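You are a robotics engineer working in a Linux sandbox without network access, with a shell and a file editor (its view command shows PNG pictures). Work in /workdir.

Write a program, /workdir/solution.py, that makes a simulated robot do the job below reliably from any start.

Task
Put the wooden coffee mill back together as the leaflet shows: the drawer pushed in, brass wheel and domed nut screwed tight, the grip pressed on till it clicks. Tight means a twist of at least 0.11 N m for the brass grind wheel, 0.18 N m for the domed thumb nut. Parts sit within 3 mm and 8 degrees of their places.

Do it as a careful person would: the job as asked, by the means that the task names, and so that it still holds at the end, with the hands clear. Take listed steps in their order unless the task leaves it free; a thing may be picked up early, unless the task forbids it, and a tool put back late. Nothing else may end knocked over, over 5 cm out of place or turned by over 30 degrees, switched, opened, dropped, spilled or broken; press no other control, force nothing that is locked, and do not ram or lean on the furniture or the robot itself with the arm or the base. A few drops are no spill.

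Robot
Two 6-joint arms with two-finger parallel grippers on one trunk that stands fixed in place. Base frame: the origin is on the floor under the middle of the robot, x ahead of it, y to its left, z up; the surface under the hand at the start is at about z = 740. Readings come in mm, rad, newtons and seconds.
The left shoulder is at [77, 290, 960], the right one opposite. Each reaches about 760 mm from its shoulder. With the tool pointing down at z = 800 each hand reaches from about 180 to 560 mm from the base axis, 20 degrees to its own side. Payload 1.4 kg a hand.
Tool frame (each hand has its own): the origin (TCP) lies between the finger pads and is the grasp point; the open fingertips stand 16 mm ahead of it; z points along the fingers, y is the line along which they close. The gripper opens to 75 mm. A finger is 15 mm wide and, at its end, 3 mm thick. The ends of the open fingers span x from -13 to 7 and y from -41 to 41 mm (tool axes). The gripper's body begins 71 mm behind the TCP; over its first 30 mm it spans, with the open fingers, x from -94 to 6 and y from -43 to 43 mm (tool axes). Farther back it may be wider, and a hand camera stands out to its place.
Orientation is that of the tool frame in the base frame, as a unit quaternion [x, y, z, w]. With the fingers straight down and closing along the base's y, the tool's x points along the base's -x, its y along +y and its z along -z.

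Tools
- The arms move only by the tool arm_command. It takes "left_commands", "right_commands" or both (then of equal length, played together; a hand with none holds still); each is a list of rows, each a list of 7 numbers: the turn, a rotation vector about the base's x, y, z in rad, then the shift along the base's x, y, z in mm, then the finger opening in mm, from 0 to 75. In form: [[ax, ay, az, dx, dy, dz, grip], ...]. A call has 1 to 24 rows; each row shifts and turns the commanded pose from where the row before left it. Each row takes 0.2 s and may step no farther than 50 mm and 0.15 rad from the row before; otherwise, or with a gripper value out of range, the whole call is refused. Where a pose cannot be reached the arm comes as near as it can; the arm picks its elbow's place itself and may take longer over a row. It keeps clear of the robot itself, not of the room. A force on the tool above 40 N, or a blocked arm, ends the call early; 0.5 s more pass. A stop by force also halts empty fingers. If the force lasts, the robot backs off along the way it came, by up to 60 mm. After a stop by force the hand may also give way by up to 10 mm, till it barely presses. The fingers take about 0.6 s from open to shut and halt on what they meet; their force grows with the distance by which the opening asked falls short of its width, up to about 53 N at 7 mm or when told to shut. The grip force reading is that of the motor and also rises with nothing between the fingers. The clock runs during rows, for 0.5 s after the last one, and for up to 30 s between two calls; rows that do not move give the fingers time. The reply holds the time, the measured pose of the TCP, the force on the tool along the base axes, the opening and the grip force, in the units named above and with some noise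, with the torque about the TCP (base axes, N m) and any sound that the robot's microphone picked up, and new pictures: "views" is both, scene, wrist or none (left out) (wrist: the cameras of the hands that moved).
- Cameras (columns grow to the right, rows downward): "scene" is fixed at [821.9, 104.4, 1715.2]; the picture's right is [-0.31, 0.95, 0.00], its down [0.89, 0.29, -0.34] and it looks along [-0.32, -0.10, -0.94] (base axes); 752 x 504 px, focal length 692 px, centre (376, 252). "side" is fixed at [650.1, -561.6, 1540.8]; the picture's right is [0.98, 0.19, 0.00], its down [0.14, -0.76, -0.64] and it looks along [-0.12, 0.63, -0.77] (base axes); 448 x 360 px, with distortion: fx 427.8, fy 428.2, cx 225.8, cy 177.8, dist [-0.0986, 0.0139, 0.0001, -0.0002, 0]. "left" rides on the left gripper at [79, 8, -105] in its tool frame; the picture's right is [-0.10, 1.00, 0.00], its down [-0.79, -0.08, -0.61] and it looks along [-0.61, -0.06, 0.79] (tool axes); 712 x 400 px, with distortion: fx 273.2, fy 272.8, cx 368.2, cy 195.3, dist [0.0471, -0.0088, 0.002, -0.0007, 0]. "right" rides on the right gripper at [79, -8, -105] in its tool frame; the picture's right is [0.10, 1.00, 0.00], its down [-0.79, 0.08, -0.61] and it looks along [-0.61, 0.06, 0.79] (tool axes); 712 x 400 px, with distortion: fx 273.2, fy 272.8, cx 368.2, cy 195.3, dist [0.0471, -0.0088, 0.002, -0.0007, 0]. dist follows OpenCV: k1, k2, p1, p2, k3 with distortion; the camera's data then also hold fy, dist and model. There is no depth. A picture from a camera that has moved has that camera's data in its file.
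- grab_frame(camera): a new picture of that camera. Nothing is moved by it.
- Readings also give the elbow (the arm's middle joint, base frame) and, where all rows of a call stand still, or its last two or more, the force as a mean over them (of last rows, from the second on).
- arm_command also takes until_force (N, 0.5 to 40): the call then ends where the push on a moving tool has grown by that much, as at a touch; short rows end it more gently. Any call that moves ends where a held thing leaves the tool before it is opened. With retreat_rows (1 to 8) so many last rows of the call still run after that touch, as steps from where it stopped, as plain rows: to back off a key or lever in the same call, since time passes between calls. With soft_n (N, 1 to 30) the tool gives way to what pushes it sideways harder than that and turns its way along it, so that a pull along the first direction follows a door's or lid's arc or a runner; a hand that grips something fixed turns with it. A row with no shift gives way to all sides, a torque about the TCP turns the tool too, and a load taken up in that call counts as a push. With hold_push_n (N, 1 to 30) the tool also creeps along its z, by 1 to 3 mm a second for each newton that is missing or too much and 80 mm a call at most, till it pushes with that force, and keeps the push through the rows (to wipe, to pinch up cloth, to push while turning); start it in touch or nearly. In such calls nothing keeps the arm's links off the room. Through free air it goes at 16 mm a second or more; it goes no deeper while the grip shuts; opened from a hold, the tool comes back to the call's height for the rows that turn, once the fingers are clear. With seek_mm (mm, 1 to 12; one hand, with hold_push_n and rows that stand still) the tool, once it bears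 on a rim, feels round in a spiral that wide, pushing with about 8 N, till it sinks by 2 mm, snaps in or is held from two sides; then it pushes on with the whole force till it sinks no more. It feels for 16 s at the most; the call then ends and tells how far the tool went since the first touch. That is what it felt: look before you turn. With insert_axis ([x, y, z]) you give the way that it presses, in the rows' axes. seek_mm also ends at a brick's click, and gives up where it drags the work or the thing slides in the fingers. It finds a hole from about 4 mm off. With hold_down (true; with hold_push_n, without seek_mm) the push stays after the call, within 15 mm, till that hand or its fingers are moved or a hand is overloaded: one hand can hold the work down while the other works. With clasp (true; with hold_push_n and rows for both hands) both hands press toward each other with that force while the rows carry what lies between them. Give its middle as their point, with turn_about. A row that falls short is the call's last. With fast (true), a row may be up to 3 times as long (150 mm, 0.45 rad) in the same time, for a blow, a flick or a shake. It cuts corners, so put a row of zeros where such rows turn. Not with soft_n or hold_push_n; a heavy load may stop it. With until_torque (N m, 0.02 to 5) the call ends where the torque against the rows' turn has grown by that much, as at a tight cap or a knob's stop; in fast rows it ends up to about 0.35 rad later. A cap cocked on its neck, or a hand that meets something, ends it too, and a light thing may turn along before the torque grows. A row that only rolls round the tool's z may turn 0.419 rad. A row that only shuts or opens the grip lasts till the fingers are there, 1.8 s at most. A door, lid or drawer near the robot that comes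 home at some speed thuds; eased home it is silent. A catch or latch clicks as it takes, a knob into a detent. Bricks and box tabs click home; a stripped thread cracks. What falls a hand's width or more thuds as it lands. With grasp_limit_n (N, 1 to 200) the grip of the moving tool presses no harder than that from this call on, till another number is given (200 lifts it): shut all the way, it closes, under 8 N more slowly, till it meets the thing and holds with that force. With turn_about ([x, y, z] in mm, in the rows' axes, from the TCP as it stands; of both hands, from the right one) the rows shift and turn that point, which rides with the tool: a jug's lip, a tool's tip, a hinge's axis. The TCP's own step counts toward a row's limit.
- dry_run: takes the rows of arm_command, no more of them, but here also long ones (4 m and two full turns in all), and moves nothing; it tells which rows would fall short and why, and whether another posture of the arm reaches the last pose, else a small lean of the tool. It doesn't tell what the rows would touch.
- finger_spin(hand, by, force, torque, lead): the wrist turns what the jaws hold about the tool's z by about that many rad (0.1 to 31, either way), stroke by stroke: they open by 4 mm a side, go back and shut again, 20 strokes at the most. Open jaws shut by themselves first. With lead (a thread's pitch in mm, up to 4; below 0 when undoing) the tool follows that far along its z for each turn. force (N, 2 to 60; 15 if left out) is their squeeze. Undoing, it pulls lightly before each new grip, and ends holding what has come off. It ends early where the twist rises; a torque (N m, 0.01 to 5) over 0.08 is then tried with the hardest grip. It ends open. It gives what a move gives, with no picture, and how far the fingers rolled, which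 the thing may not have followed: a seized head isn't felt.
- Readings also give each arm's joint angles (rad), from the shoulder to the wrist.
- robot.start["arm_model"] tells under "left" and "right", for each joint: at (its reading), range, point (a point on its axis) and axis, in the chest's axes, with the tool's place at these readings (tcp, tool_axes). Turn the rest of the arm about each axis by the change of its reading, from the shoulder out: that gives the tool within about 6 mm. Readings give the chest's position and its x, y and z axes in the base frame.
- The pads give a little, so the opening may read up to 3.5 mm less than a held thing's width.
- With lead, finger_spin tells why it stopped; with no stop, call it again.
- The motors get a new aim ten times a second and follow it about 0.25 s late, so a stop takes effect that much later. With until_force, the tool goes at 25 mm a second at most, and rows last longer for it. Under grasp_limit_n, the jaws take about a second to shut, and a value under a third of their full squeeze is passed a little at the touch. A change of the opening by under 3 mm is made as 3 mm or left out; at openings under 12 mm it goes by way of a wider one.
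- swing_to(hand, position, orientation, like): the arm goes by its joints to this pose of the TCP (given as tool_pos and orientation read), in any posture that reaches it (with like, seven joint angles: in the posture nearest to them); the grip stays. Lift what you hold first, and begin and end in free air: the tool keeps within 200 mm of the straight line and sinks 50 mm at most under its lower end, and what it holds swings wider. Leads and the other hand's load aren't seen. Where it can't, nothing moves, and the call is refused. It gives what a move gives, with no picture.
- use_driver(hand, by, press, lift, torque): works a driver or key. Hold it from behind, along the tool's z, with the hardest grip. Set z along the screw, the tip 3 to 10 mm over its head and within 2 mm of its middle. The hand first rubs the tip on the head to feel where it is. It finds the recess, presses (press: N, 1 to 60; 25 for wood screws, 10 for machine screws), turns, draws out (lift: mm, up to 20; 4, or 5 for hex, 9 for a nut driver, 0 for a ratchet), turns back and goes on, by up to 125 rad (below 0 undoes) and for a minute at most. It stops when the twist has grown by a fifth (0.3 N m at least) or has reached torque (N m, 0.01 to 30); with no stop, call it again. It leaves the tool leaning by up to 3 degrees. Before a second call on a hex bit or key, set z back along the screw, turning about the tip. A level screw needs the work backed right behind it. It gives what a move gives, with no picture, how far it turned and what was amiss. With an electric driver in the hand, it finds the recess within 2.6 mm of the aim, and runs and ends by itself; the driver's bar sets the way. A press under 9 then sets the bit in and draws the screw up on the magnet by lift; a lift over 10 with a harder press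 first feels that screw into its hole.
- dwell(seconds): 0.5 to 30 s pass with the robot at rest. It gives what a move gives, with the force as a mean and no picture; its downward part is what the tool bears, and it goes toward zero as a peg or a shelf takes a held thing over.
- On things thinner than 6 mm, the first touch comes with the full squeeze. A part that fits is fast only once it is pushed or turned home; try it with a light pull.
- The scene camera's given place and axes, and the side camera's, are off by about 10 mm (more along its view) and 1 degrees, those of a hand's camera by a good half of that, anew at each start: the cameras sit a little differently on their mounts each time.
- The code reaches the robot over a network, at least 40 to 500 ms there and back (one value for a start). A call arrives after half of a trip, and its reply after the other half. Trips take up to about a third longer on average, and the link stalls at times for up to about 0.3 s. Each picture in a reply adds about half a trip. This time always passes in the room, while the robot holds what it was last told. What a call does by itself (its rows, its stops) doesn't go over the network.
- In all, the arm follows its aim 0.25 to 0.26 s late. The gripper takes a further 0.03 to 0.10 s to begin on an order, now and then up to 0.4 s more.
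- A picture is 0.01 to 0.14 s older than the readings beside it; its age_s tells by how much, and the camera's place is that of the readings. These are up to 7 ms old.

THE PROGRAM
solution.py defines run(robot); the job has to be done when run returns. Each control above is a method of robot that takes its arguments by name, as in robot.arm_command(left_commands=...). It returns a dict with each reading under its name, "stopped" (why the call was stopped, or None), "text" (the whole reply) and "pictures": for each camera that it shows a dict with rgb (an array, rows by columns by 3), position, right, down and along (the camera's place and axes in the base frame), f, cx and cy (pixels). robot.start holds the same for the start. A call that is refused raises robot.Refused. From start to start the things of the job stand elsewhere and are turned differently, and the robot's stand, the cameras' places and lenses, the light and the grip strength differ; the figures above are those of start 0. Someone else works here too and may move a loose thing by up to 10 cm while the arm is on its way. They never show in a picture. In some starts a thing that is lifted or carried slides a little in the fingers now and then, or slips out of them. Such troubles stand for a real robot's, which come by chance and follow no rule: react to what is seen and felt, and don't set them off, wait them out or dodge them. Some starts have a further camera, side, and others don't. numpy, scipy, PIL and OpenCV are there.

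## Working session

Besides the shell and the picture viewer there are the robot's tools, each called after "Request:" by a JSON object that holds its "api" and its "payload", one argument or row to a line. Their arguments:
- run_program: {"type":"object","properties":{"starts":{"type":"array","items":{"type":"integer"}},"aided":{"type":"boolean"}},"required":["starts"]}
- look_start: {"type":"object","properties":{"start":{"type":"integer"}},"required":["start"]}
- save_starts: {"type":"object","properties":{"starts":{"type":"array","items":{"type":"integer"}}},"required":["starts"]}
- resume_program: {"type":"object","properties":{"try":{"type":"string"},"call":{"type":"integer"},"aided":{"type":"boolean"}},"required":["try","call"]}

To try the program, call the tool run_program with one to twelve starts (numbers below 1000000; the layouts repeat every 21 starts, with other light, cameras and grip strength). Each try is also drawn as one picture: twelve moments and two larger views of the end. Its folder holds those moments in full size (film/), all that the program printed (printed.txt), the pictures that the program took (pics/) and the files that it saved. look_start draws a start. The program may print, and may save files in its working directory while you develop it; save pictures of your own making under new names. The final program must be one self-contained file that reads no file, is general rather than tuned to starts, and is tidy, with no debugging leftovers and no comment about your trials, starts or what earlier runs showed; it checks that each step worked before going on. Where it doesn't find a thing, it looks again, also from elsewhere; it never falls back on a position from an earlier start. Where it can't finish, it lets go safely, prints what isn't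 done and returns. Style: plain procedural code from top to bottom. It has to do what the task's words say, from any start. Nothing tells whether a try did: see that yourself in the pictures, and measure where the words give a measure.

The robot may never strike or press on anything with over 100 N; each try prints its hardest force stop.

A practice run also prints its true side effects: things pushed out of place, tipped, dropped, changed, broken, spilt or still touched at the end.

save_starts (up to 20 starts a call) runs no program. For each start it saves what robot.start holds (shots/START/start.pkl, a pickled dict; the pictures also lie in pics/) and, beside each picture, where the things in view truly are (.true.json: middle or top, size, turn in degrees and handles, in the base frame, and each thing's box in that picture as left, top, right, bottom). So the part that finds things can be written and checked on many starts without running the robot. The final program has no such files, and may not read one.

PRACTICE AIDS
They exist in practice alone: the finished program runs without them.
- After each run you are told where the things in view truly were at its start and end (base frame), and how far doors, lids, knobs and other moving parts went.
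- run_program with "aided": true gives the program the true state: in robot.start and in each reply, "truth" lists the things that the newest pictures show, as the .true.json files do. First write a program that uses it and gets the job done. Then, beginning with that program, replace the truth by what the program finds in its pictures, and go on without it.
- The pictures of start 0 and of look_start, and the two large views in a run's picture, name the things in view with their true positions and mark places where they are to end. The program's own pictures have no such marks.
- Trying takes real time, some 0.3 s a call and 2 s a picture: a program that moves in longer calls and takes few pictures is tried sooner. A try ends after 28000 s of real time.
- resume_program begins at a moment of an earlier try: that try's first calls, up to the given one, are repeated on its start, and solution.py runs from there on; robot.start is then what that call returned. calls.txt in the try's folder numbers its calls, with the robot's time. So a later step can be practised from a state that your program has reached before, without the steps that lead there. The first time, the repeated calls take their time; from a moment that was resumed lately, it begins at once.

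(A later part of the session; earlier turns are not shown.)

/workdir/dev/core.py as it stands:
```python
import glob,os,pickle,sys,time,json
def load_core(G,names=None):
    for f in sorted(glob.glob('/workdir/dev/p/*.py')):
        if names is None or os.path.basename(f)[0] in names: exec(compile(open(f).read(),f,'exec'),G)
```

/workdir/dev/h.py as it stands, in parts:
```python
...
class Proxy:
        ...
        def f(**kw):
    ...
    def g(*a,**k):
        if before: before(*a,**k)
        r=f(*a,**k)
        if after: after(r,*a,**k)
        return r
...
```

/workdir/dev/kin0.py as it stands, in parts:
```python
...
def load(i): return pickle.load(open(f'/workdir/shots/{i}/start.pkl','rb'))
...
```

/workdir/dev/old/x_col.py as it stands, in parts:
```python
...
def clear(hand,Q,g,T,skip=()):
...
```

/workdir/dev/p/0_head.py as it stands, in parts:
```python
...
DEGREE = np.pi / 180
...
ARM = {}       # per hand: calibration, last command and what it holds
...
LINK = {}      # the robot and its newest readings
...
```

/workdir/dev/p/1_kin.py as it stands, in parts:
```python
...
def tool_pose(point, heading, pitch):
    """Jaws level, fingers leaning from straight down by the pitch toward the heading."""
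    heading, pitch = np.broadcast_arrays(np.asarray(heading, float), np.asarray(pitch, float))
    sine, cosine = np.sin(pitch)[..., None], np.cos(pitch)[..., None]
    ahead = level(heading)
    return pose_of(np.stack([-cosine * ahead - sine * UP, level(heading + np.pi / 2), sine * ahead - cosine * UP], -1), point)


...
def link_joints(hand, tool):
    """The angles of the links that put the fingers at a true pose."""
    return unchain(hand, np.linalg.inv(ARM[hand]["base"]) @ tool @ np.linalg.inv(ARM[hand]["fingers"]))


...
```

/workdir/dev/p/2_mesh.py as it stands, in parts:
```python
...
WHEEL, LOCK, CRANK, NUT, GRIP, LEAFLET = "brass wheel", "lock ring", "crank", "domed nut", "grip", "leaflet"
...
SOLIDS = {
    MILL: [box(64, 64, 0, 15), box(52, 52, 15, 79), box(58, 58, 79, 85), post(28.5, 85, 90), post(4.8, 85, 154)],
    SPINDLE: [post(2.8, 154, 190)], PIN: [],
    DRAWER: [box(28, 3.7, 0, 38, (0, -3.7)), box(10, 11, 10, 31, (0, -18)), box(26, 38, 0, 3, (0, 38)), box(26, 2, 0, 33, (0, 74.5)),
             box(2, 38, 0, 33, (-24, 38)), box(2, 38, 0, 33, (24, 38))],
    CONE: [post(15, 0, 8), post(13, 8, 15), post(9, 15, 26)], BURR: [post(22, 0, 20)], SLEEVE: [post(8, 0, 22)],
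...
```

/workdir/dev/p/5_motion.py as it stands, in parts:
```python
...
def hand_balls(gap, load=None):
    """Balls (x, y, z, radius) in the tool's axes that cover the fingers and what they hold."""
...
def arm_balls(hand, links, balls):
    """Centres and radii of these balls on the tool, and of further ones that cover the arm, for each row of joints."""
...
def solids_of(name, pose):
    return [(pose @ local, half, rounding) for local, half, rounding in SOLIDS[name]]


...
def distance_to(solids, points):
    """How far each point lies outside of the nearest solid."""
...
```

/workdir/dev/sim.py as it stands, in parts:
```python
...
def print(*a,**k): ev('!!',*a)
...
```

```bash
cd /workdir/dev; sed -n 1,66p p/5_motion.py; sed -n 112,330p p/5_motion.py
```

```text
# ---------------------------------------------------------------- keeping clear

def hand_balls(gap, load=None):
    """Balls (x, y, z, radius) in the tool's axes that cover the fingers and what they hold."""
    sections = ((-8, 1.2, 14), (-14, 2, 7), (-19, 2.6, -1), (-24, 3.5, -11), (-29, 5.5, -23), (-36, 8.5, -38), (-48, 11.5, -55))
    balls = [(x, side * (gap / 2 + thick), z, thick + 0.5)
             for side in (1, -1) for back, thick, z in sections for x in np.linspace(back, 6 - thick, 4)]
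    if load is not None:
        name, hold = load
        points = SHAPES[name]["points"]
        points = points[np.unique(points // (EXTENT[name] / 4) @ [1, 99, 9999], return_index=True)[1]]
        balls += [(*point, 0.0) for point in apply(hold, points)]
    return np.array(balls)


def arm_balls(hand, links, balls):
    """Centres and radii of these balls on the tool, and of further ones that cover the arm, for each row of joints."""
    tool, (root, knee, bend, cuff, palm, under) = chain(hand, links)
    body = ([(x, 0, -72, 10) for x in (-20, -36, -52)] + [(x, y, -86, 17) for x in (-9, -44, -79) for y in (-31, 0, 31)]
            + [(-91, y, -74, 4) for y in (-40, 0, 40)] + [(-44, 0, z, 33) for z in (-110, -135, -160, -180)])
    camera = ([(x, 6 * SIDE[hand], -124, 9) for x in (0, 20, 40, 60)] + [(83, 8 * SIDE[hand], -123, 14)]
              + [(x, y + 8 * SIDE[hand], z, 2) for x, z in ((99.5, -123), (87.5, -108)) for y in (-9, 9)])
    balls, tool = np.r_[balls, body, camera], tool @ ARM[hand]["fingers"]
    upper, fore = np.linspace(0.35, 1, 13)[:, None], np.linspace(0.15, 1, 11)[:, None]
    centres = np.concatenate([balls[:, :3] @ np.swapaxes(tool[:, :3, :3], 1, 2) + tool[:, None, :3, 3],
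                              root[:, None] + upper * (knee - root)[:, None], bend[:, None] + fore * (cuff - bend)[:, None],
                              np.stack([(5 * root + knee) / 6, knee, cuff, palm - 55 * under, cuff - 45 * under], 1)], 1)
    return apply(ARM[hand]["base"], centres), np.r_[balls[:, 3], np.full(13, 30.5), np.full(11, 29), 40, 45, 42, 38, 30]


def solids_of(name, pose):
    return [(pose @ local, half, rounding) for local, half, rounding in SOLIDS[name]]


def solids_but(*names):
    """The solids of all things but these, and of the places that are not this job's."""
    return KEEP_OUT + [solid for name, pose in WORLD.items() if name not in names for solid in solids_of(name, pose)]


def distance_to(solids, points):
    """How far each point lies outside of the nearest solid."""
    columns = np.ascontiguousarray(points.reshape(-1, 3).T, np.float32)
    nearest = np.full(columns.shape[1], np.inf, np.float32)
    for pose, half, rounding in solids:
        inward = np.float32(np.linalg.inv(pose))
        x, y, z = abs(inward[:3, :3] @ columns + inward[:3, 3:]) - np.float32(half - [rounding, rounding, 0])[:, None]
        flat = np.sqrt(np.maximum(x, 0) ** 2 + np.maximum(y, 0) ** 2) + np.minimum(np.maximum(x, y), 0) - np.float32(rounding)
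        nearest = np.minimum(nearest, np.sqrt(np.maximum(flat, 0) ** 2 + np.maximum(z, 0) ** 2) + np.minimum(np.maximum(flat, z), 0))
    return nearest.reshape(points.shape[:-1]).astype(float)


def clearance(hand, links, balls, solids, both=True):
    """The least distance from the arm to the solids, the table and the other arm, for each row of joints.

    The fingers and their load may come down to the table.
    """
    centres, radii = arm_balls(hand, links, balls)
    room = np.minimum(distance_to(solids, centres), centres[..., 2] - TABLE + 8 * (np.arange(len(radii)) < len(balls))) - radii
    if both:
        other = OTHER[hand]
        others, other_radii = arm_balls(other, link_joints(other, tool_now(other))[None], hand_balls(gap_of(other))[1::4])
        apart = cdist(centres.reshape(-1, 3), others[0]) - other_radii
        room = np.minimum(room, apart.min(1).reshape(room.shape) - radii - 6)
    return room.min(1)


        if passable(corners[k - 1], pulled) and passable(corners[k + 1], pulled):
            corners[k] = pulled
    return corners


# ---------------------------------------------------------------- moving

def read_pose(hand):
    reading = LINK["reading"]
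    return pose_of(Rotation.from_quat(reading[hand + "_orientation"]).as_matrix(), reading[hand + "_tool_pos"])


def posture(hand):
    """The motors' angles, and by how much they trail their aim."""
    joints = unchain(hand, read_pose(hand))
    return joints, unchain(hand, ARM[hand]["aim"]) - joints


def tool_now(hand):
    return true_tool(hand, *posture(hand))


def gap_of(hand):
    return float(np.clip(LINK["reading"][hand + "_finger_gap"], 0, 75))


def send(hand, aims, opening=None, rest=1, **options):
    """Sets the fingers, plays a row of commanded poses and rests for some rows; returns why it was stopped, if it was."""
    arm, steps = ARM[hand], []
    if opening is not None:
        arm["opening"], steps = float(np.clip(opening, 0, 75)), [np.zeros(6)]
    for aim in aims:
        # The robot takes shifts in tenths of a millimetre.
        steps.append(np.rint(step_between(arm["aim"], aim) * ROW_GRAIN) / ROW_GRAIN)
        arm["aim"] = nudged(arm["aim"], steps[-1])
    # A stretched arm goes on swinging for a while.
    rest += 5 * (unchain(hand, arm["aim"])[2] < 0.85)
    rows = np.array([[*step[3:], *step[:3], arm["opening"]] for step in steps + [np.zeros(6)] * rest])
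    for part in np.array_split(rows, -(-len(rows) // 24)):
        try:
            LINK["reading"] = LINK["robot"].arm_command(**{hand + "_commands": part.tolist()}, **options)
        except LINK["robot"].Refused as refusal:
            arm["aim"] = read_pose(hand)
            raise Trouble(f"a move of the {hand} arm was refused ({refusal})") from refusal
        LINK["heard"] += str(LINK["reading"].get("heard", ""))
        stopped = LINK["reading"]["stopped"] or next((key for key in LINK["reading"] if "out of reach" in key), None)
        if stopped:
            # A stop of one arm leaves both aiming at where they are.
            for side in SIDE if LINK["reading"]["stopped"] else [hand]:
                ARM[side]["aim"] = read_pose(side)
            break
    if arm["load"]:
        name, hold = arm["load"]
        WORLD[name] = tool_now(hand) @ hold
        if gap_of(hand) < arm["held"] - 4:
            arm["load"] = None
            forget(name)
            raise Trouble(f"the {name} slipped out of the fingers")
    return stopped


def paced(hand, aims, pace):
    """Picks poses along a fine row of joint angles: they ease in and out, and no step is much longer than pace (mm)."""
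    poses = chain(hand, np.clip(aims, JOINT_LOW, JOINT_HIGH))[0]
    steps = step_between(poses[:-1], poses[1:])
    turns = np.maximum(np.linalg.norm(steps[:, 3:], axis=1), abs(np.diff(aims, axis=0)).max(1))
    length = np.r_[0, np.cumsum(np.maximum(np.linalg.norm(steps[:, :3], axis=1) / pace, turns / min(0.11, 0.02 * pace)) + 1e-9)]
    count = int(np.ceil(length[-1] + min(2.5, 2 * length[-1])))
    speed = np.minimum(np.minimum(np.arange(1, count + 1), np.arange(count, 0, -1)), 3)
    at = np.interp(np.cumsum(speed) / speed.sum() * length[-1], length, np.arange(len(poses)))
    index = np.minimum(at.astype(int), len(steps) - 1)
    return nudged(poses[index], steps[index] * (at - index)[:, None])


def between(start, end, count=12):
    return nudged(start, np.linspace(0, 1, count)[:, None] * step_between(start, end))


def aims_for(hand, tools, push=None):
    """The motors' angles for true poses, led by what it takes to bear the load and to push (N, N m) at the tool."""
    arm = ARM[hand]
    motors = motor_joints(hand, link_joints(hand, tools))
    wrench = np.r_[0, 0, WEIGHT.get(arm["load"][0], 0) if arm["load"] else 0, 0, 0, 0] + (0 if push is None else push)
    return motors + (jacobian(hand, motors) @ wrench[..., None])[..., 0] / STIFFNESS


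def follow(hand, tools, pace=20.0, push=None, **options):
    """Moves through a fine row of true poses, which begins where the tool is."""
    aims = aims_for(hand, tools, push)
    if abs(aims - np.clip(aims, JOINT_LOW, JOINT_HIGH)).max() > 0.3:
        raise Trouble(f"the {hand} arm does not reach that far")
    aims += FRICTION * np.clip(np.gradient(aims, axis=0) * len(aims) / (2 * FRICTION), -1, 1)
    aims += np.linspace(1, 0, len(aims))[:, None] * (unchain(hand, ARM[hand]["aim"]) - aims[0])
    return send(hand, paced(hand, aims, pace), **options)


def glide(hand, tool, pace=15.0, **options):
    return follow(hand, between(tool_now(hand), tool), pace, **options)


def travel(hand, tool, pace=32.0, margin=14.0, **options):
    """Goes to a true pose by a free way."""
    corners = route(hand, link_joints(hand, tool), margin, options.get("opening", gap_of(hand)))
    for a, b in zip(corners, corners[1:]):
        if follow(hand, ARM[hand]["base"] @ chain(hand, np.linspace(a, b, 40))[0] @ ARM[hand]["fingers"], pace, **options):
            raise Trouble(f"the {hand} arm was stopped on its way")


def settle(hand, tool, flat=0.6, high=1.0, tries=8):
    """Leads the motors till the soft arm rests at a true pose; returns whether it got there."""
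    gain, last = np.ones(6), np.zeros(6)
    for tried in range(tries + 1):
        now = tool_now(hand)
        miss = step_between(now, tool)
        if np.hypot(*miss[:2]) < flat and abs(miss[2]) < high and np.linalg.norm(miss[3:]) < 0.8 * DEGREE:
            return True
        if tried < tries:
            aim = unchain(hand, ARM[hand]["aim"])
            change = link_joints(hand, tool) - link_joints(hand, now)
            lead = aim - aims_for(hand, now)
            loose = np.clip(FRICTION - lead * np.sign(change), 0, 2 * FRICTION) * np.clip(change / (0.5 * FRICTION), -1, 1)
            gain, last = np.where(change * last < 0, 0.65 * gain, np.minimum(1.2 * gain, 1)), change
            send(hand, paced(hand, np.linspace(aim, aim + gain * (change + 0.7 * loose), 6), 15))
    return False


def park(hand):
    rest = tool_pose([390, 400 * SIDE[hand], 1020], 0, 20 * DEGREE)
    if np.linalg.norm(step_between(tool_now(hand), rest)[:3]) > 30:
        travel(hand, rest)


def anchor(hand):
    """Rows are steps from the robot's own aim, which may stray from the noted one: in free air, this makes the two alike."""
    aim = ARM[hand]["aim"]
    try:
        LINK["reading"] = LINK["robot"].swing_to(hand=hand, position=aim[:3, 3].tolist(), like=LINK["reading"][hand + "_joint angles"],
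                                                 orientation=Rotation.from_matrix(aim[:3, :3]).as_quat().tolist())
    except LINK["robot"].Refused as refusal:
        print(f"The {hand} arm keeps its aim ({refusal}).")


def watching(hand, eyes, target, pitches, turns=0.0):
    """Tool poses that put the hand's camera at these places, facing a target."""
    sight = target - eyes
    tools = tool_pose(np.zeros(3), np.arctan2(sight[:, 1], sight[:, 0]) + turns, pitches)
    return shifted(tools, eyes - tools[:, :3, :3] @ eye_of(hand)[:3, 3])


def watch(hand, target, depth, across, slope=17 * DEGREE):
    """Brings the hand's camera to look at a point and at what is within some depth under it, about square to a heading."""
    bearings, slopes = RANDOM.uniform(-np.pi, np.pi, 5000), RANDOM.uniform(5 * DEGREE, slope + 23 * DEGREE, 5000)
    distances = 190 + 200 * RANDOM.random(5000) ** 2
    sights = distances[:, None] * (np.sin(slopes)[:, None] * UP - np.cos(slopes)[:, None] * level(bearings))
    tools = watching(hand, target + sights, target, np.pi / 2 - slopes - RANDOM.uniform(18, 40, 5000) * DEGREE)
    room = room_for(hand, tools, hand_balls(75), solids_but())
    blocked = distance_to(solids_but(), target + sights[:, None] * np.linspace(0.25, 0.7, 8)[:, None]).min(1) < 3
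    lowest = np.linalg.inv(tools @ eye_of(hand)) @ np.r_[target - depth * UP, 1]
    merit = (np.minimum(room, 45) - 1000 * (room < 20) - 100 * blocked - 60 * np.cos(bearings - across) ** 2 - 0.1 * distances
             - 0.2 * np.maximum(distances - 270, 0) - 30 * abs(slopes - slope) - 8 * (link_joints(hand, tools)[:, 4:] ** 2).sum(1)
             + 200 * np.minimum(lowest[:, 1] / lowest[:, 2] + 0.5, 0))
    if merit.max() < -500:
        raise Trouble(f"the {hand} hand finds no place to watch from")
    travel(hand, tools[merit.argmax()], opening=75, rest=2)
```

```bash
cd /workdir/dev; sed -n 1,143p p/9_act.py; cat t95.py
```

```text
# ---------------------------------------------------------------- taking and putting down

def refit(views, spreads, reaches=REACHES, least=LEAST_SHARE):
    """Updates the poses of some things from pictures, if enough of each outline is found; returns whether it was."""
    poses, quality, _ = fit(views, {name: WORLD[name] for name in spreads}, spreads, reaches)
    if min(share for share, _ in quality.values()) < least:
        return False
    for name, pose in poses.items():
        note_pose(name, pose)
    return True


def confirm(views, name):
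    """Makes sure by pictures that a thing rests on the table, within a finger's width of where it should."""
    known = resting(name, WORLD[name])
    turns = np.zeros(1) if spins_freely(name, known) else np.arange(-21, 22, 3) * DEGREE
    searched, _ = best_place(views, name, swung(known, apply(known, middle_of(name)), turns), grid(10.5, 1.5))
    (stayed, (stayed_share, _)), (moved, (moved_share, _)) = (
        [result[name] for result in fit(views, {name: pose}, {name: NEARBY}, REACHES)[:2]] for pose in (known, searched))
    pose, share = (moved, moved_share) if moved_share > stayed_share + 0.12 else (stayed, stayed_share)
    if share < (LEAST_SHARE if name == MILL else FAIR_SHARE if name == DRAWER or lean_of(known) > 0.3 else GOOD_SHARE):
        if name != MILL:
            forget(name)
        raise Trouble(f"the {name} is not where it was")
    note_seen(views, name, pose)


def look_at(hand, name):
    """Confirms a part below the hand, from higher up if something hides it."""
    views = [look(hand)]
    if len(seen_edges(views[0], name, WORLD[name], WORLD)) < 0.6 * len(seen_edges(views[0], name, WORLD[name], {})):
        low = tool_now(hand)
        glide(hand, shifted(low, 50 * UP), rest=2)
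        views.append(look(hand))
        glide(hand, low)
    confirm(views, name)


def shut_on(hand, name, width):
    send(hand, [], 0, rest=2, grasp_limit_n=200)
    if not max(width - 6, 3) < gap_of(hand) < width + 2 + 35 * abs(tool_now(hand)[2, 1]):
        raise Trouble(f"the fingers have missed the {name}")


def take(hand, name, tool, width, back=UP):
    """Picks a part off the table, after a close look at it; the hand comes to it from some way back."""
    hold, planned = np.linalg.inv(tool) @ WORLD[name], link_joints(hand, tool)
    travel(hand, shifted(tool, 40 * back), opening=width + 14, rest=2)
    look_at(hand, name)
    tool = WORLD[name] @ np.linalg.inv(hold)
    links = link_joints(hand, tool)
    if range_left(hand, links) > -0.04 and clearance(hand, links[None], hand_balls(width + 14), solids_but(name)) > -3.5:
        glide(hand, shifted(tool, 4 * back), 10)
        glide(hand, tool, 3)
        settle(hand, tool, 1.0, 1.0, 4)
    if np.linalg.norm(step_between(tool_now(hand), tool)[:3]) > 5:
        ARM[hand]["failed"] = planned
        raise Trouble(f"the fingers do not get to the {name} that way")
    shut_on(hand, name, width)
    ARM[hand].update(load=(name, np.linalg.inv(tool_now(hand)) @ WORLD[name]), held=min(gap_of(hand), width),
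                     origin=WORLD[name], back=back @ tool[:3, :3])
    glide(hand, shifted(tool, 40 * UP), 12)


def let_go(hand, away):
    """Opens the fingers and draws them away from what they held."""
    ARM[hand]["load"] = None
    send(hand, [], max(gap_of(hand), ARM[hand]["held"]) + 12)
    glide(hand, shifted(tool_now(hand), away), 14)


def put_down(hand, pose):
    """Puts the held part on the table; the fingers leave it the way they came."""
    name = ARM[hand]["load"][0]
    travel(hand, tool_for(hand, shifted(pose, 40 * UP)), 20)
    glide(hand, tool_for(hand, shifted(pose, 7 * UP)), 8)
    glide(hand, tool_for(hand, shifted(pose, -1.5 * UP)), 3)
    let_go(hand, 40 * tool_now(hand)[:3, :3] @ ARM[hand]["back"])
    look_at(hand, name)


def is_handy(name, *but):
    """Whether a part stands so that it can be taken in the usual way and, once the drawer is in, be set on."""
    return can_take(name, *but) and (DRAWER not in MOUNTED or grasp_for_seat(name)[0] > 0)


def drag(name, hand, tool, way):
    """Draws a part over the table with a fingertip that rests lightly on it."""
    hold, weight = np.linalg.inv(tool) @ WORLD[name], np.r_[-1.2 * UP, 0, 0, 0]
    travel(hand, shifted(tool, 30 * UP), opening=0, rest=2, grasp_limit_n=10)
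    look_at(hand, name)
    tool = WORLD[name] @ np.linalg.inv(hold)
    glide(hand, shifted(tool, 9 * UP), 8)
    settle(hand, shifted(tool, 8 * UP), 1.5, 2.0, 2)
    glide(hand, tool, 3, push=weight)
    follow(hand, between(tool, shifted(tool, way)), 4, push=weight)
    note_pose(name, shifted(WORLD[name], 0.9 * way))
    glide(hand, shifted(tool, way + 30 * UP), 8, rest=2)
    look_at(hand, name)
    park(hand)


def clear_round(name):
    """Moves the nearest other part away from one that no hand can take."""
    middle = apply(WORLD[name], middle_of(name))
    gaps = {other: distance_to(solids_of(other, WORLD[other]), middle) for other in loose_things() if other != name}
    near = [other for other in sorted(gaps, key=gaps.get) if gaps[other] < 140 and is_handy(other)]
    if not near:
        raise Trouble(f"no hand can take the {name} as it lies")
    move_aside(near[0], np.r_[middle, 150][None])


def stand_up(name, *but):
    """Brings a part that has fallen over, or lies out of reach, to stand at a handy place; some things may still be in the way."""
    for _ in range(7):
        if is_handy(name, *but):
            return
        move = plan_regrasp(name) or plan_fetch(name)
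        if move:
            hand, tool, width, pose = move
            take(hand, name, tool, width, -tool[:3, 2])
            put_down(hand, pose)
            park(hand)
        elif name != CRANK and (pull := plan_drag(name)):
            drag(name, *pull)
        else:
            clear_round(name)
    raise Trouble(f"the {name} does not come to stand")


def move_aside(name, needed):
    stand_up(name)
    hand, tool, pose = free_spot(name, needed)
    take(hand, name, tool, WIDTH[name])
    put_down(hand, pose)
    park(hand)


def mill_is_at(goal):
    move = step_between(WORLD[MILL], goal)
    return np.hypot(*move[:2]) < 6 and abs(move[5]) < 3 * DEGREE


# least clearance from the arm to the leaflet at the end of each call of a run, and on straight joins for glides
from lay import *; load_core(globals())
import os
import re
for d in sorted(sum((glob.glob('/workdir/runs/%s*'%p) for p in sys.argv[1:]),[])):
    if not os.path.exists(d+'/ck_cal.pkl'): continue
    c=pickle.load(open(d+'/ck_cal.pkl','rb')); ARM.clear(); ARM.update(c['ARM']); LINK['reading']=c['reading']; S=solids_of(LEAFLET,c['WORLD'][LEAFLET]); out=[]
    for l in open(d+'/trace.txt'):
        m=re.match(r'(\d+) (\S+) (\S+) ([lr]) \d+ t \S+ \[([^\]]*)\] hd (\S+) p (\S+) lag',l)
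        if not m or int(m[1])<83: continue
        hand='left' if m[4]=='l' else 'right'; tool=tool_pose(np.array(m[5].split(),float),float(m[6])*DEGREE,float(m[7])*DEGREE)
        cen,rad=arm_balls(hand,link_joints(hand,tool)[None],hand_balls(75)); g=distance_to(S,cen)[0]-rad
        if g.min()<1: out.append('%s:%s%s:%.0f'%(m[1],m[3][:6],m[4],g.min()))
    sys.stdout.write(os.path.basename(d)+' '+' '.join(out[:9])+'\n')
```

```bash
cd /workdir/dev; ls /workdir/runs | tail -50 | tr '\n' ' '; echo; python3 t95.py 077_ 078_ 079_; cat lg.py | head -30
```

```text
072_start84 072_start85 072_start87 072_start92 072_start96 072_start97 073_start102 074_start102 075_start102 076_start102 077_start107 077_start109 077_start110 077_start111 077_start112 077_start115 077_start116 077_start119 077_start123 078_start105 078_start106 078_start108 078_start118 078_start120 078_start122 078_start124 078_start125 078_start135 079_start126 079_start127 079_start128 079_start129 079_start130 079_start131 079_start132 079_start133 079_start138 080_start219 080_start220 080_start221 080_start223 080_start224 080_start226 080_start228 080_start229 080_start230 081_start126 082_start126 083_start133 084_start133 
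077_start107 
077_start109 
077_start110 
077_start111 
077_start112 149:glidel:-6
077_start115 336:glidel:0
077_start116 
077_start119 
077_start123 100:glider:-2
078_start105 409:travell:-5 411:glidel:-3 412:glidel:-2 413:gl:-2 414:gl:-2 415:gl:-2 416:gl:-2 417:gl:-1 418:glidel:-5
078_start106 
078_start108 350:glidel:-2 351:glidel:-3 352:gl:-3
078_start118 
078_start120 
078_start122 
078_start124 89:gl:1 93:gl:1 116:glider:-4
078_start125 
078_start135 218:glider:0 219:glider:0 220:gr:0
079_start126 435:travell:-1 442:glidel:-1
079_start127 
079_start128 
079_start129 386:glidel:-2 387:glidel:-2 388:gl:-1
079_start130 
079_start131 
079_start132 
079_start133 104:glider:1 106:gr:0 107:gr:0 108:gr:0 109:gr:1 150:glidel:-6
079_start138 
import sys,re,glob
# lg.py run start from to [f]  (f: with fit lines)
d=glob.glob('/workdir/runs/%03d_start%s'%(int(sys.argv[1]),sys.argv[2]))[0]; a,b=int(sys.argv[3]),int(sys.argv[4]); mode=sys.argv[5] if len(sys.argv)>5 else ''
if 't' in mode:
    for l in open(d+'/trace.txt'):
        if a<=int(l.split()[0])<=b: print(re.sub(r' +',' ',l.rstrip())[:190])
else:
  for l in open(d+'/log.txt'):
    m=re.match(r'\[(\d+)\]',l)
    if m and a<=int(m[1])<=b and ('f' in mode or ' fit ' not in l) and 'withdraw None' not in l and not ('twist False' in l): print(re.sub(r' +',' ',l.rstrip()).replace('mill box','mill')[:210])
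```

```bash
cd /workdir/dev; cat sim.py | head -120
```

```text
# offline planner simulation: python3 sim.py first last mode
from lay import *; load_core(globals())
import copy,traceback
CKS=[f for f in sorted(glob.glob('/workdir/runs/0[5-9]*/ck_cal.pkl'))]
def start_of(f): return int(f.split('_start')[1].split('/')[0])
BY={}
for f in CKS: BY.setdefault(start_of(f)%21,[]).append(f)
EV=[]; S={}
def ev(*a):
    EV.append(' '.join(str(x) for x in a))
    if S.get('v'): sys.stdout.write(EV[-1]+'\n'); sys.stdout.flush()
def print(*a,**k): ev('!!',*a)
def tdesc(tool): return 'hd %.0f p %.0f'%(np.degrees(heading_of(tool)),np.degrees(np.arccos(-tool[2,2])))+(' jaw %.0f'%np.degrees(np.arcsin(tool[2,1])) if abs(tool[2,1])>.1 else '')
def pdesc(n,P=None):
    P=WORLD[n] if P is None else P; m=apply(P,middle_of(n)); return '(%.0f,%.0f,%.0f%s)'%(m[0],m[1],np.degrees(yaw_of(P)),' lean %.0f'%np.degrees(lean_of(P)) if lean_of(P)>.1 else '')
def put(hand,tool):
    T=chain(hand,motor_joints(hand,link_joints(hand,tool)))[0]; ARM[hand]['aim']=T; r=LINK['reading']
    r[hand+'_tool_pos']=T[:3,3]; r[hand+'_orientation']=Rotation.from_matrix(T[:3,:3]).as_quat()
    if ARM[hand]['load']: WORLD[ARM[hand]['load'][0]]=tool_now(hand)@ARM[hand]['load'][1]
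def send(hand,aims,opening=None,rest=1,**o):
    if opening is not None:
        ARM[hand]['opening']=opening; LINK['reading'][hand+'_finger_gap']=min(opening,75) if opening else S.get('width',0)
def follow(hand,tools,pace=20,push=None,opening=None,**o):
    send(hand,[],opening); L=link_joints(hand,tools); q=motor_joints(hand,L); over=np.maximum(JOINT_LOW-q,q-JOINT_HIGH).max(0)
    if over.max()>0.005: ev('  LIMIT',sys._getframe(1).f_code.co_name,sys._getframe(2).f_code.co_name,hand,'j%d %.2f'%(over.argmax(),over.max()))
    if ARM[hand]['load'] and sys._getframe(1).f_code.co_name=='travel' and S['rng'].random()<S['slip'] and S['slips']>0:
        n=ARM[hand]['load'][0]; S['slips']-=1; put(hand,tools[S['rng'].integers(len(tools))*(S['rng'].random()<.7)]); ARM[hand]['load']=None; drop(n); forget(n); raise Trouble(f'the {n} slipped out')
    put(hand,tools[-1])
def free_of(n,P,margin=1): return distance_to(solids_but(n),apply(P,SHAPES[n]['points'][::2])).min()>margin
def drop(n):
    rng=S['rng']; m=apply(WORLD[n],middle_of(n))
    for k in range(999):
        d=downs_of(n); d=d[0] if rng.random()<.4 else d[rng.integers(len(d))]
        P=upright([*(m[:2]+rng.normal(0,10+.25*(m[2]-TABLE)+k,2)),0],yaw_of(WORLD[n])+rng.normal(0,.4 if d[2]==-1 else 9))@resting(n,upright(-middle_of(n)),d)
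        if free_of(n,P): S['hidden'][n]=P; ev('  dropped',n,pdesc(n,P)); return
def settle(hand,tool,*a): put(hand,tool); return True
def shut_on(hand,n,w): S['width']=w; send(hand,[],0); S['width']=0
def look(c): return {}
def both_views(h): return []
def jitter(n,s):
    rng=S['rng']; P=resting(n,WORLD[n]); note_pose(n,swung(shifted(P,np.r_[rng.normal(0,s,2),0]),P[:3,3],rng.normal(0,s*.7*DEGREE)))
def confirm(v,n):
    if n==S.get('victim'):
        S['victim']=None; rng=S['rng']
        for k in range(999):
            P=shifted(WORLD[n],rng.uniform(40,100)*level(rng.uniform(0,7))); m=apply(P,middle_of(n))
            if free_of(n,P,8) and np.linalg.norm(m-[77,290*np.sign(m[1]),960])<765: S['hidden'][n]=P; ev('  moved',n,pdesc(n),pdesc(n,P)); forget(n); raise Trouble('not where it was')
    jitter(n,1.2 if n!=MILL else .5)
def look_at(h,n): confirm([],n)
def review():
    WORLD[SPINDLE]=WORLD[MILL]; WORLD.update(S['hidden']); S['hidden']={}
    for n in loose_things(): note_pose(n,resting(n,WORLD[n]))
def inspect_drawer(): return True
def measure_drawer(v,f): WORLD[DRAWER]=drawer_pose(WORLD[MILL],0)
def inspect_hold(h): pass
def find_seated(v,n,*a): WORLD[n]=seat_pose(n,min(height_of(n),SET_ON[n]) if n in TWIST or n==GRIP else HOME[n],turn_of(n))
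def screw_down(n): widest_stroke(n); WORLD[n]=seat_pose(n,HOME[n])
def clicked(): return True
def anchor(h): pass
def wrap(fname,before=None,after=None):
    f=globals()[fname]
    def g(*a,**k):
        if before: before(*a,**k)
        r=f(*a,**k)
        if after: after(r,*a,**k)
        return r
    globals()[fname]=g
wrap('take',lambda h,n,t,w,*a:ev('take',n,pdesc(n),h,tdesc(t),'w',w,'by',sys._getframe(2).f_code.co_name,'elbow %.2f'%link_joints(h,t)[2],'room %.0f'%room_for(h,t,hand_balls(w+14),solids_but(n),False)))
wrap('drag',lambda n,h,t,s:ev('drag',n,pdesc(n),h,tdesc(t),'by',s[:2].round()))
wrap('put_down',lambda h,P:ev('  put',pdesc(ARM[h]['load'][0],P)))
wrap('shift_mill',lambda g:ev('shift',step_between(WORLD[MILL],g)[:2].round(),'%.0f'%np.degrees(step_between(WORLD[MILL],g)[5])))
def trial(seed,mode='',v=False,parts=None):
    rng=np.random.default_rng(seed); lay=seed%21; EV.clear(); S.update(v=v,rng=rng,hidden={},slip=0,slips=0,victim=None)
    globals()['RANDOM']=np.random.default_rng(seed)
    c=pickle.load(open(rng.choice(BY[lay]),'rb')); a=pickle.load(open(rng.choice(CKS),'rb'))
    ARM.clear(); ARM.update(a['ARM']); WORLD.clear(); WORLD.update(c['WORLD']); MOUNTED[:]=[SPINDLE]; LINK.update(reading=a['reading'],heard='')
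    own=start_of(BY[lay][0]); T=true_world(kin0.truth(lay)) if lay<20 else None
    for n in PARTS:
        if n not in WORLD: WORLD[n]=shifted(T[n],(WORLD[MILL]-T[MILL])[:3,3])
    d=(a['WORLD'][MILL][:3,3]-np.array(MILLS[a['f']]) if 0 else np.zeros(3))
    for h in SIDE: ARM[h].update(avoid=np.inf,held=0,load=None)
    if 'n' in mode:
        Ws=[pickle.load(open(BY[l][-1],'rb'))['WORLD'] for l in BY]
        for n in PARTS: WORLD.pop(n)
        note_pose(MILL,swung(shifted(WORLD[MILL],np.r_[rng.normal(0,5,2),0]),WORLD[MILL][:3,3],rng.normal(0,.06)))
        for n in (HOPPER,DRAWER,BURR,WHEEL,CRANK,CONE,SLEEVE,LOCK,NUT,GRIP):
            for k in range(9999):
                W=Ws[rng.integers(len(Ws))]
                if n not in W: continue
                P=swung(shifted(W[n],np.r_[rng.normal(0,6+k/50,2),0]),apply(W[n],middle_of(n)),rng.normal(0,.12))
                if free_of(n,P,22): WORLD[n]=P; break
        ev('layout',*[n+pdesc(n) for n in [MILL]+PARTS])
    if 'd' in mode: S['victim']=DRAWER
    if 'm' in mode: S['victim']=PARTS[rng.integers(1,10)]
    if 's' in mode: S.update(slip=.25,slips=3) if 'D' not in mode else S.update(slip=.8,slips=1)
    t=time.process_time(); first=WORLD[MILL]; ok=True
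    try:
        for name in parts or PARTS:
            attempt(fit_drawer,first) if name==DRAWER else attempt(fit_part,name)
    except Trouble as e: ok=False; ev('FAILED',name,e)
    except Exception: ok=False; ev('CRASH',traceback.format_exc())
    return ok,time.process_time()-t
if __name__=='__main__':
    a,b=int(sys.argv[1]),int(sys.argv[2]); mode=sys.argv[3] if len(sys.argv)>3 else ''
    for seed in range(a,b):
        ok,t=trial(seed,mode,'v' in mode,[DRAWER] if 'D' in mode else None)
        tag='OK' if ok else 'FAIL'; bad=[e for e in EV if '!!' in e and 'slipped' not in e and 'not where' not in e or 'LIMIT' in e]
        sys.stdout.write('%d L%d %s %.0fs puts %d %s\n'%(seed,seed%21,tag,t,sum(' put ' in e for e in EV),' | '.join(dict.fromkeys(bad))[:230])); sys.stdout.flush()
        open(f'/tmp/sim_{mode.replace("v","")}_{seed}.txt','w').write('\n'.join(EV)+'\n')
```

```bash
cd /workdir/dev; python3 lg.py 77 112 130 153 t; python3 lg.py 78 105 405 420 t; python3 lg.py 78 108 346 354 t
```

```text
130 follow glide r 9 t 304.1 [587.4 -89.6 783.8] hd 86 p 58 lag [1. 0.3 3.8] 0.6 F [ 0.8 -0.4 -0.5] gap 0.0 11.2
131 follow glide r 20 t 308.8 [536.6 -64.1 783.5] hd 86 p 58 lag [ 8.3 -3. -0.1] 1.7 F [ 1.8 -0.4 -0.3] gap 0.0 11.1
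132 follow glide r 8 t 311.1 [547.7 -69.1 784.4] hd 86 p 58 lag [-0. 0.6 1.8] 0.6 F [-1.6 -0.8 0.8] gap 0.0 11.5
133 follow glide r 8 t 313.4 [546.8 -70. 811.4] hd 86 p 58 lag [-2.1 -0.4 -5.2] 0.7 F [0.1 0.2 0. ] gap 0.0 11.5
135 follow travel r 19 t 318.9 [ 390.2 -399.3 1019.1] hd 0 p 19 lag [ 2.3 0.5 -0.6] 0.6 F [ 0.6 -0.5 0.1] gap 0.0 11.0
136 follow travel l 20 t 325.1 [455.8 31.3 864.4] hd -77 p 49 lag [1.9 1.2 2.6] 0.4 F [-0.1 -0.4 0. ] gap 74.6 0.1
138 follow glide l 7 t 327.9 [465.5 -14.3 852.7] hd -77 p 49 lag [-1.1 1.2 0.6] 0.3 F [-0.7 0.6 0. ] gap 74.6 0.1
139 follow glide l 9 t 330.3 [464.4 -14.7 840. ] hd -77 p 49 lag [ 0.7 -0.7 3.5] 0.6 F [0.6 0. 0.4] gap 74.6 0.0
140 shut_on g l 3 t 331.8 [464.2 -14.4 839.7] hd -77 p 49 lag [ 0.6 -0.4 3.2] 0.4 F [-0.5 1.2 0.6] gap 57.6 53.9
141 follow shift_mill l 16 t 335.7 [464.8 -6.2 840.3] hd -59 p 49 lag [-17.6 -13.3 -25.9] 26.4 F [-1.1 0.5 -0.2] gap 56.3 47.4
142 follow shift_mill l 16 t 339.6 [465.5 -1.2 841.1] hd -37 p 50 lag [-15.7 -4.7 -23.6] 5.7 F [ 0.5 -3.2 -4.7] gap 56.3 47.1
143 follow glide l 7 t 341.7 [465.3 -1.4 840.2] hd -37 p 50 lag [-0.2 -0.4 -0.7] 0.3 F [-0.4 0.4 0.4] gap 56.3 47.8
145 follow shift_mill l 16 t 346.4 [459.5 1.6 840.8] hd -24 p 50 lag [ -9. 0.4 -16.9] 4.3 F [ 1.1 -1.4 -4.1] gap 56.3 47.7
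146 follow glide l 6 t 348.3 [459. 1. 840.2] hd -24 p 49 lag [-0.4 -0.6 -0.5] 0.2 F [ 1.2 -0.3 -0.5] gap 56.3 47.6
148 follow glide l 8 t 351.5 [458.1 0.5 850.2] hd -24 p 49 lag [-1.6 0.6 -5.2] 0.8 F [ 0.4 0. -0.7] gap 74.9 0.0
149 follow glide l 8 t 353.8 [420. 19.2 870.3] hd -24 p 49 lag [ 4.1 -1.6 2.7] 0.7 F [ 0.3 -0.7 -0.1] gap 74.9 0.0
151 follow travel l 18 t 358.8 [ 390.5 398.9 1020.1] hd -0 p 20 lag [ 0.6 -0.6 -2.6] 0.5 F [-0.8 0.1 0.8] gap 74.9 0.1
405 follow travel r 17 t 1015.3 [ 387.9 -400.1 1019.2] hd -0 p 20 lag [ 0.6 0.5 -0.4] 0.4 F [-0.1 0. -0.2] gap 43.0 0.1
409 follow travel l 18 t 1022.2 [394.6 284.3 796.7] hd -70 p 43 lag [1.3 0.4 2.1] 0.5 F [-0.6 -0.1 1.3] gap 38.2 0.0
411 follow glide l 8 t 1024.7 [397.9 285.7 762.2] hd -70 p 43 lag [3.6 1.4 2.9] 1.0 F [-1. -0.2 0.9] gap 38.2 0.0
412 follow glide l 5 t 1026.3 [398.5 285.6 758.7] hd -70 p 43 lag [2.5 1.3 2.6] 0.9 F [-0.4 0.8 0.5] gap 38.2 0.1
413 settle g l 2 t 1027.4 [398.1 285.5 757.9] hd -70 p 43 lag [4.4 2.1 3.4] 1.1 F [0. 0.5 0.7] gap 38.2 0.1
414 settle g l 2 t 1028.5 [397.7 285. 757.3] hd -70 p 43 lag [5.4 2.5 3.4] 1.2 F [-0.2 0.8 0.3] gap 38.2 0.2
415 settle g l 2 t 1029.5 [397.6 284.9 757.3] hd -70 p 43 lag [6. 2.7 3.2] 1.3 F [1.4 1.7 1.7] gap 38.2 0.0
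416 settle g l 2 t 1030.6 [397.2 284.8 757.2] hd -70 p 43 lag [6.7 2.8 3.1] 1.7 F [1.7 1.5 1.3] gap 38.2 0.0
417 shut_on g l 3 t 1032.0 [394. 283.8 756.8] hd -70 p 43 lag [3.5 1.8 2.9] 1.1 F [-0.1 0.1 1.4] gap 22.6 53.1
418 follow glide l 8 t 1034.3 [396. 283. 796.7] hd -70 p 43 lag [-1.7 -1.4 -2.2] 0.4 F [-0.1 -0.5 -1. ] gap 22.6 53.0
419 follow travel l 7 t 1036.5 [443.3 242.5 817.6] hd -62 p 34 lag [-2.8 0.6 0.2] 0.2 F [ 0.4 -0.5 0.2] gap 22.6 52.6
420 follow travel l 19 t 1040.9 [479.5 -24.4 971.5] hd -38 p 43 lag [-0.1 -1.1 -2. ] 0.1 F [ 0.4 -0.3 0.4] gap 22.6 52.7
348 follow travel l 19 t 808.9 [394.7 99.2 796.5] hd -70 p 37 lag [1.8 0.3 1.1] 0.3 F [ 1.4 -0.1 -0.5] gap 44.9 0.1
350 follow glide l 8 t 811.7 [394.3 98.6 760.4] hd -70 p 37 lag [1.1 0.4 1.4] 0.2 F [0.1 0.8 0.1] gap 44.9 0.1
351 follow glide l 5 t 813.5 [394.7 97. 757.2] hd -70 p 37 lag [-0.3 0.1 0.8] 0.2 F [-1. -0.4 0.3] gap 44.9 0.1
352 shut_on g l 3 t 815.0 [395.2 97. 757.3] hd -70 p 37 lag [ 0.1 -0. 0.9] 0.2 F [-0.3 -0.6 -0.1] gap 30.2 50.0
353 follow glide l 8 t 817.3 [395. 98.2 796.2] hd -70 p 37 lag [-4.1 2.7 -6.3] 1.3 F [ 0.1 0.1 -1.3] gap 30.2 50.1
354 follow travel l 6 t 819.5 [425.5 99.3 819.4] hd -71 p 40 lag [-4.7 1.7 -7.1] 1.6 F [-0.6 0.2 -0.4] gap 30.2 49.5
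```

```bash
cd /workdir/dev; cat > t96.py <<'EOF'
from lay import *; load_core(globals())
import os,re
for d in sorted(sum((glob.glob('/workdir/runs/%s*'%p) for p in sys.argv[1:]),[])):
    if not os.path.exists(d+'/ck_cal.pkl'): continue
    c=pickle.load(open(d+'/ck_cal.pkl','rb')); ARM.clear(); ARM.update(c['ARM']); LINK['reading']=c['reading']; S=solids_of(LEAFLET,c['WORLD'][LEAFLET]); out=[]
    for l in open(d+'/trace.txt'):
        m=re.match(r'(\d+) (\S+) (\S+) ([lr]) \d+ t \S+ \[([^\]]*)\] hd (\S+) p (\S+) lag.*gap (\S+)',l)
        if not m or int(m[1])<83: continue
        hand='left' if m[4]=='l' else 'right'; tool=tool_pose(np.array(m[5].split(),float),float(m[6])*DEGREE,float(m[7])*DEGREE)
        cen,rad=arm_balls(hand,link_joints(hand,tool)[None],hand_balls(float(m[8]))); g=distance_to(S,cen)[0]-rad
        if g.min()<3: out.append('%s:%s%s:%.0f(b%d z%.0f)'%(m[1],m[3][:6],m[4],g.min(),g.argmin()-56,cen[0,g.argmin(),2]))
    if out: sys.stdout.write(os.path.basename(d)+' '+' '.join(out[:9])+'\n')
print(SOLIDS[LEAFLET], c['WORLD'][LEAFLET].round(2))
EOF
python3 t96.py 072_ 077_ 078_ 079_; grep -n "LEAFLET" p/*.py
```

```text
072_start102 100:glider:-3(b25 z878)
072_start104 116:glider:3(b34 z1041) 118:gr:2(b34 z1041) 119:gr:3(b34 z1041) 122:travelr:3(b34 z1026) 123:glider:1(b34 z1021) 126:gr:3(b34 z1024) 128:gr:2(b34 z1025) 129:gr:2(b34 z1025) 135:glider:1(b34 z1019)
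072_start87 148:travelr:3(b25 z871)
072_start96 100:glider:2(b32 z1002) 101:glider:1(b32 z999) 102:gr:2(b32 z1001) 103:gr:2(b32 z999) 104:gr:2(b32 z1001) 105:gr:2(b32 z1000) 106:gr:1(b32 z998) 107:glider:3(b32 z1005) 141:gr:3(b32 z1033)
077_start107 464:glidel:3(b33 z992) 465:gl:3(b33 z993) 466:gl:3(b33 z994) 467:gl:2(b33 z995)
077_start111 182:glidel:3(b24 z873)
077_start112 105:glider:2(b34 z1009) 106:glider:1(b34 z1007) 107:gr:2(b34 z1007) 108:gr:2(b34 z1007) 149:glidel:-6(b23 z888)
077_start123 100:glider:-2(b25 z878) 131:glider:2(b25 z785) 144:travelr:1(b25 z870)
078_start124 87:glidel:1(b33 z1007) 88:glidel:1(b33 z1007) 89:gl:1(b33 z1006) 90:gl:1(b33 z1008) 91:gl:1(b33 z1007) 92:gl:1(b33 z1007) 93:gl:1(b33 z1008) 116:glider:-4(b25 z876)
078_start135 218:glider:0(b21 z835) 219:glider:0(b20 z845) 220:gr:0(b20 z845)
079_start128 490:glidel:3(b33 z992) 491:gl:3(b33 z993) 492:gl:1(b33 z992) 493:gl:1(b33 z992) 494:gl:2(b33 z992) 495:gl:2(b33 z992)
079_start130 153:glidel:3(b35 z994) 154:glidel:2(b35 z992) 155:gl:2(b35 z993)
079_start133 101:travelr:3(b34 z1015) 103:glider:1(b34 z1008) 104:glider:1(b34 z1007) 105:gr:1(b34 z1007) 106:gr:0(b34 z1007) 107:gr:0(b34 z1007) 108:gr:0(b34 z1005) 109:gr:1(b34 z1008) 110:glider:2(b34 z1016)
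079_start138 100:glider:2(b32 z999) 101:glider:2(b32 z1000) 102:gr:2(b32 z1000) 103:gr:1(b32 z998)
[(array([[  1. ,  -0. ,   0. ,   0. ],
       [  0. ,   0.9,   0.5, -17.5],
       [ -0. ,  -0.5,   0.9, 136. ],
       [  0. ,   0. ,   0. ,   1. ]]), array([210,   3, 152]), 0.0), (array([[1., 0., 0., 0.],
       [0., 1., 0., 0.],
       [0., 0., 1., 3.],
       [0., 0., 0., 1.]]), array([210.,  96.,   3.]), 0.0), (array([[ 1.,  0.,  0.,  0.],
       [ 0.,  1.,  0., 48.],
       [ 0.,  0.,  1., 85.],
       [ 0.,  0.,  0.,  1.]]), array([30., 50., 85.]), 0.0)] [[ -0.   -1.    0.  253.6]
 [  1.   -0.   -0.   -9.4]
 [  0.    0.    1.  740.5]
 [  0.    0.    0.    1. ]]
p/2_mesh.py:70:WHEEL, LOCK, CRANK, NUT, GRIP, LEAFLET = "brass wheel", "lock ring", "crank", "domed nut", "grip", "leaflet"
p/2_mesh.py:101:    LEAFLET: model(loft([(0, 0, -93, -93, 5), (-210, 210, -96, -90, 5), (-210, 210, 55, 61, 267), (0, 0, 58, 58, 267)]), spacing=4),
p/2_mesh.py:114:    LEAFLET: [(pose_of(spin([-30 * DEGREE, 0, 0]), [0, -17.5, 136]), np.array([210, 3, 152]), 0.0),
p/2_mesh.py:120:            *((upright([261, -620, TABLE], np.pi / 2) @ pose, half + 4, 0.0) for pose, half, _ in SOLIDS[LEAFLET])]
p/6_handle.py:155:    return [name for name in WORLD if name not in (MILL, LEAFLET, *MOUNTED)]
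p/6_handle.py:351:    fixed, pitches = KEEP_OUT + solids_of(LEAFLET, WORLD[LEAFLET]), PITCHES[2:11, 0]
p/7_find.py:70:    return best_place([view], LEAFLET, upright([275, 0, TABLE], np.arange(66, 115, 2) * DEGREE), shifts[abs(shifts[:, 0]) < 55])[0]
p/8_survey.py:17:    WORLD[LEAFLET] = find_leaflet(look("scene"))
p/8_survey.py:113:    leaflet, _ = best_place(views[::2], LEAFLET, find_leaflet(scene) @ upright(np.zeros(3), np.arange(-3, 4) * DEGREE), grid(24, 1.5))
p/8_survey.py:114:    WORLD[LEAFLET] = fit(views, {LEAFLET: leaflet}, {LEAFLET: STANDING}, (4, 3, 2, 1.5, 1.2))[0][LEAFLET]
```

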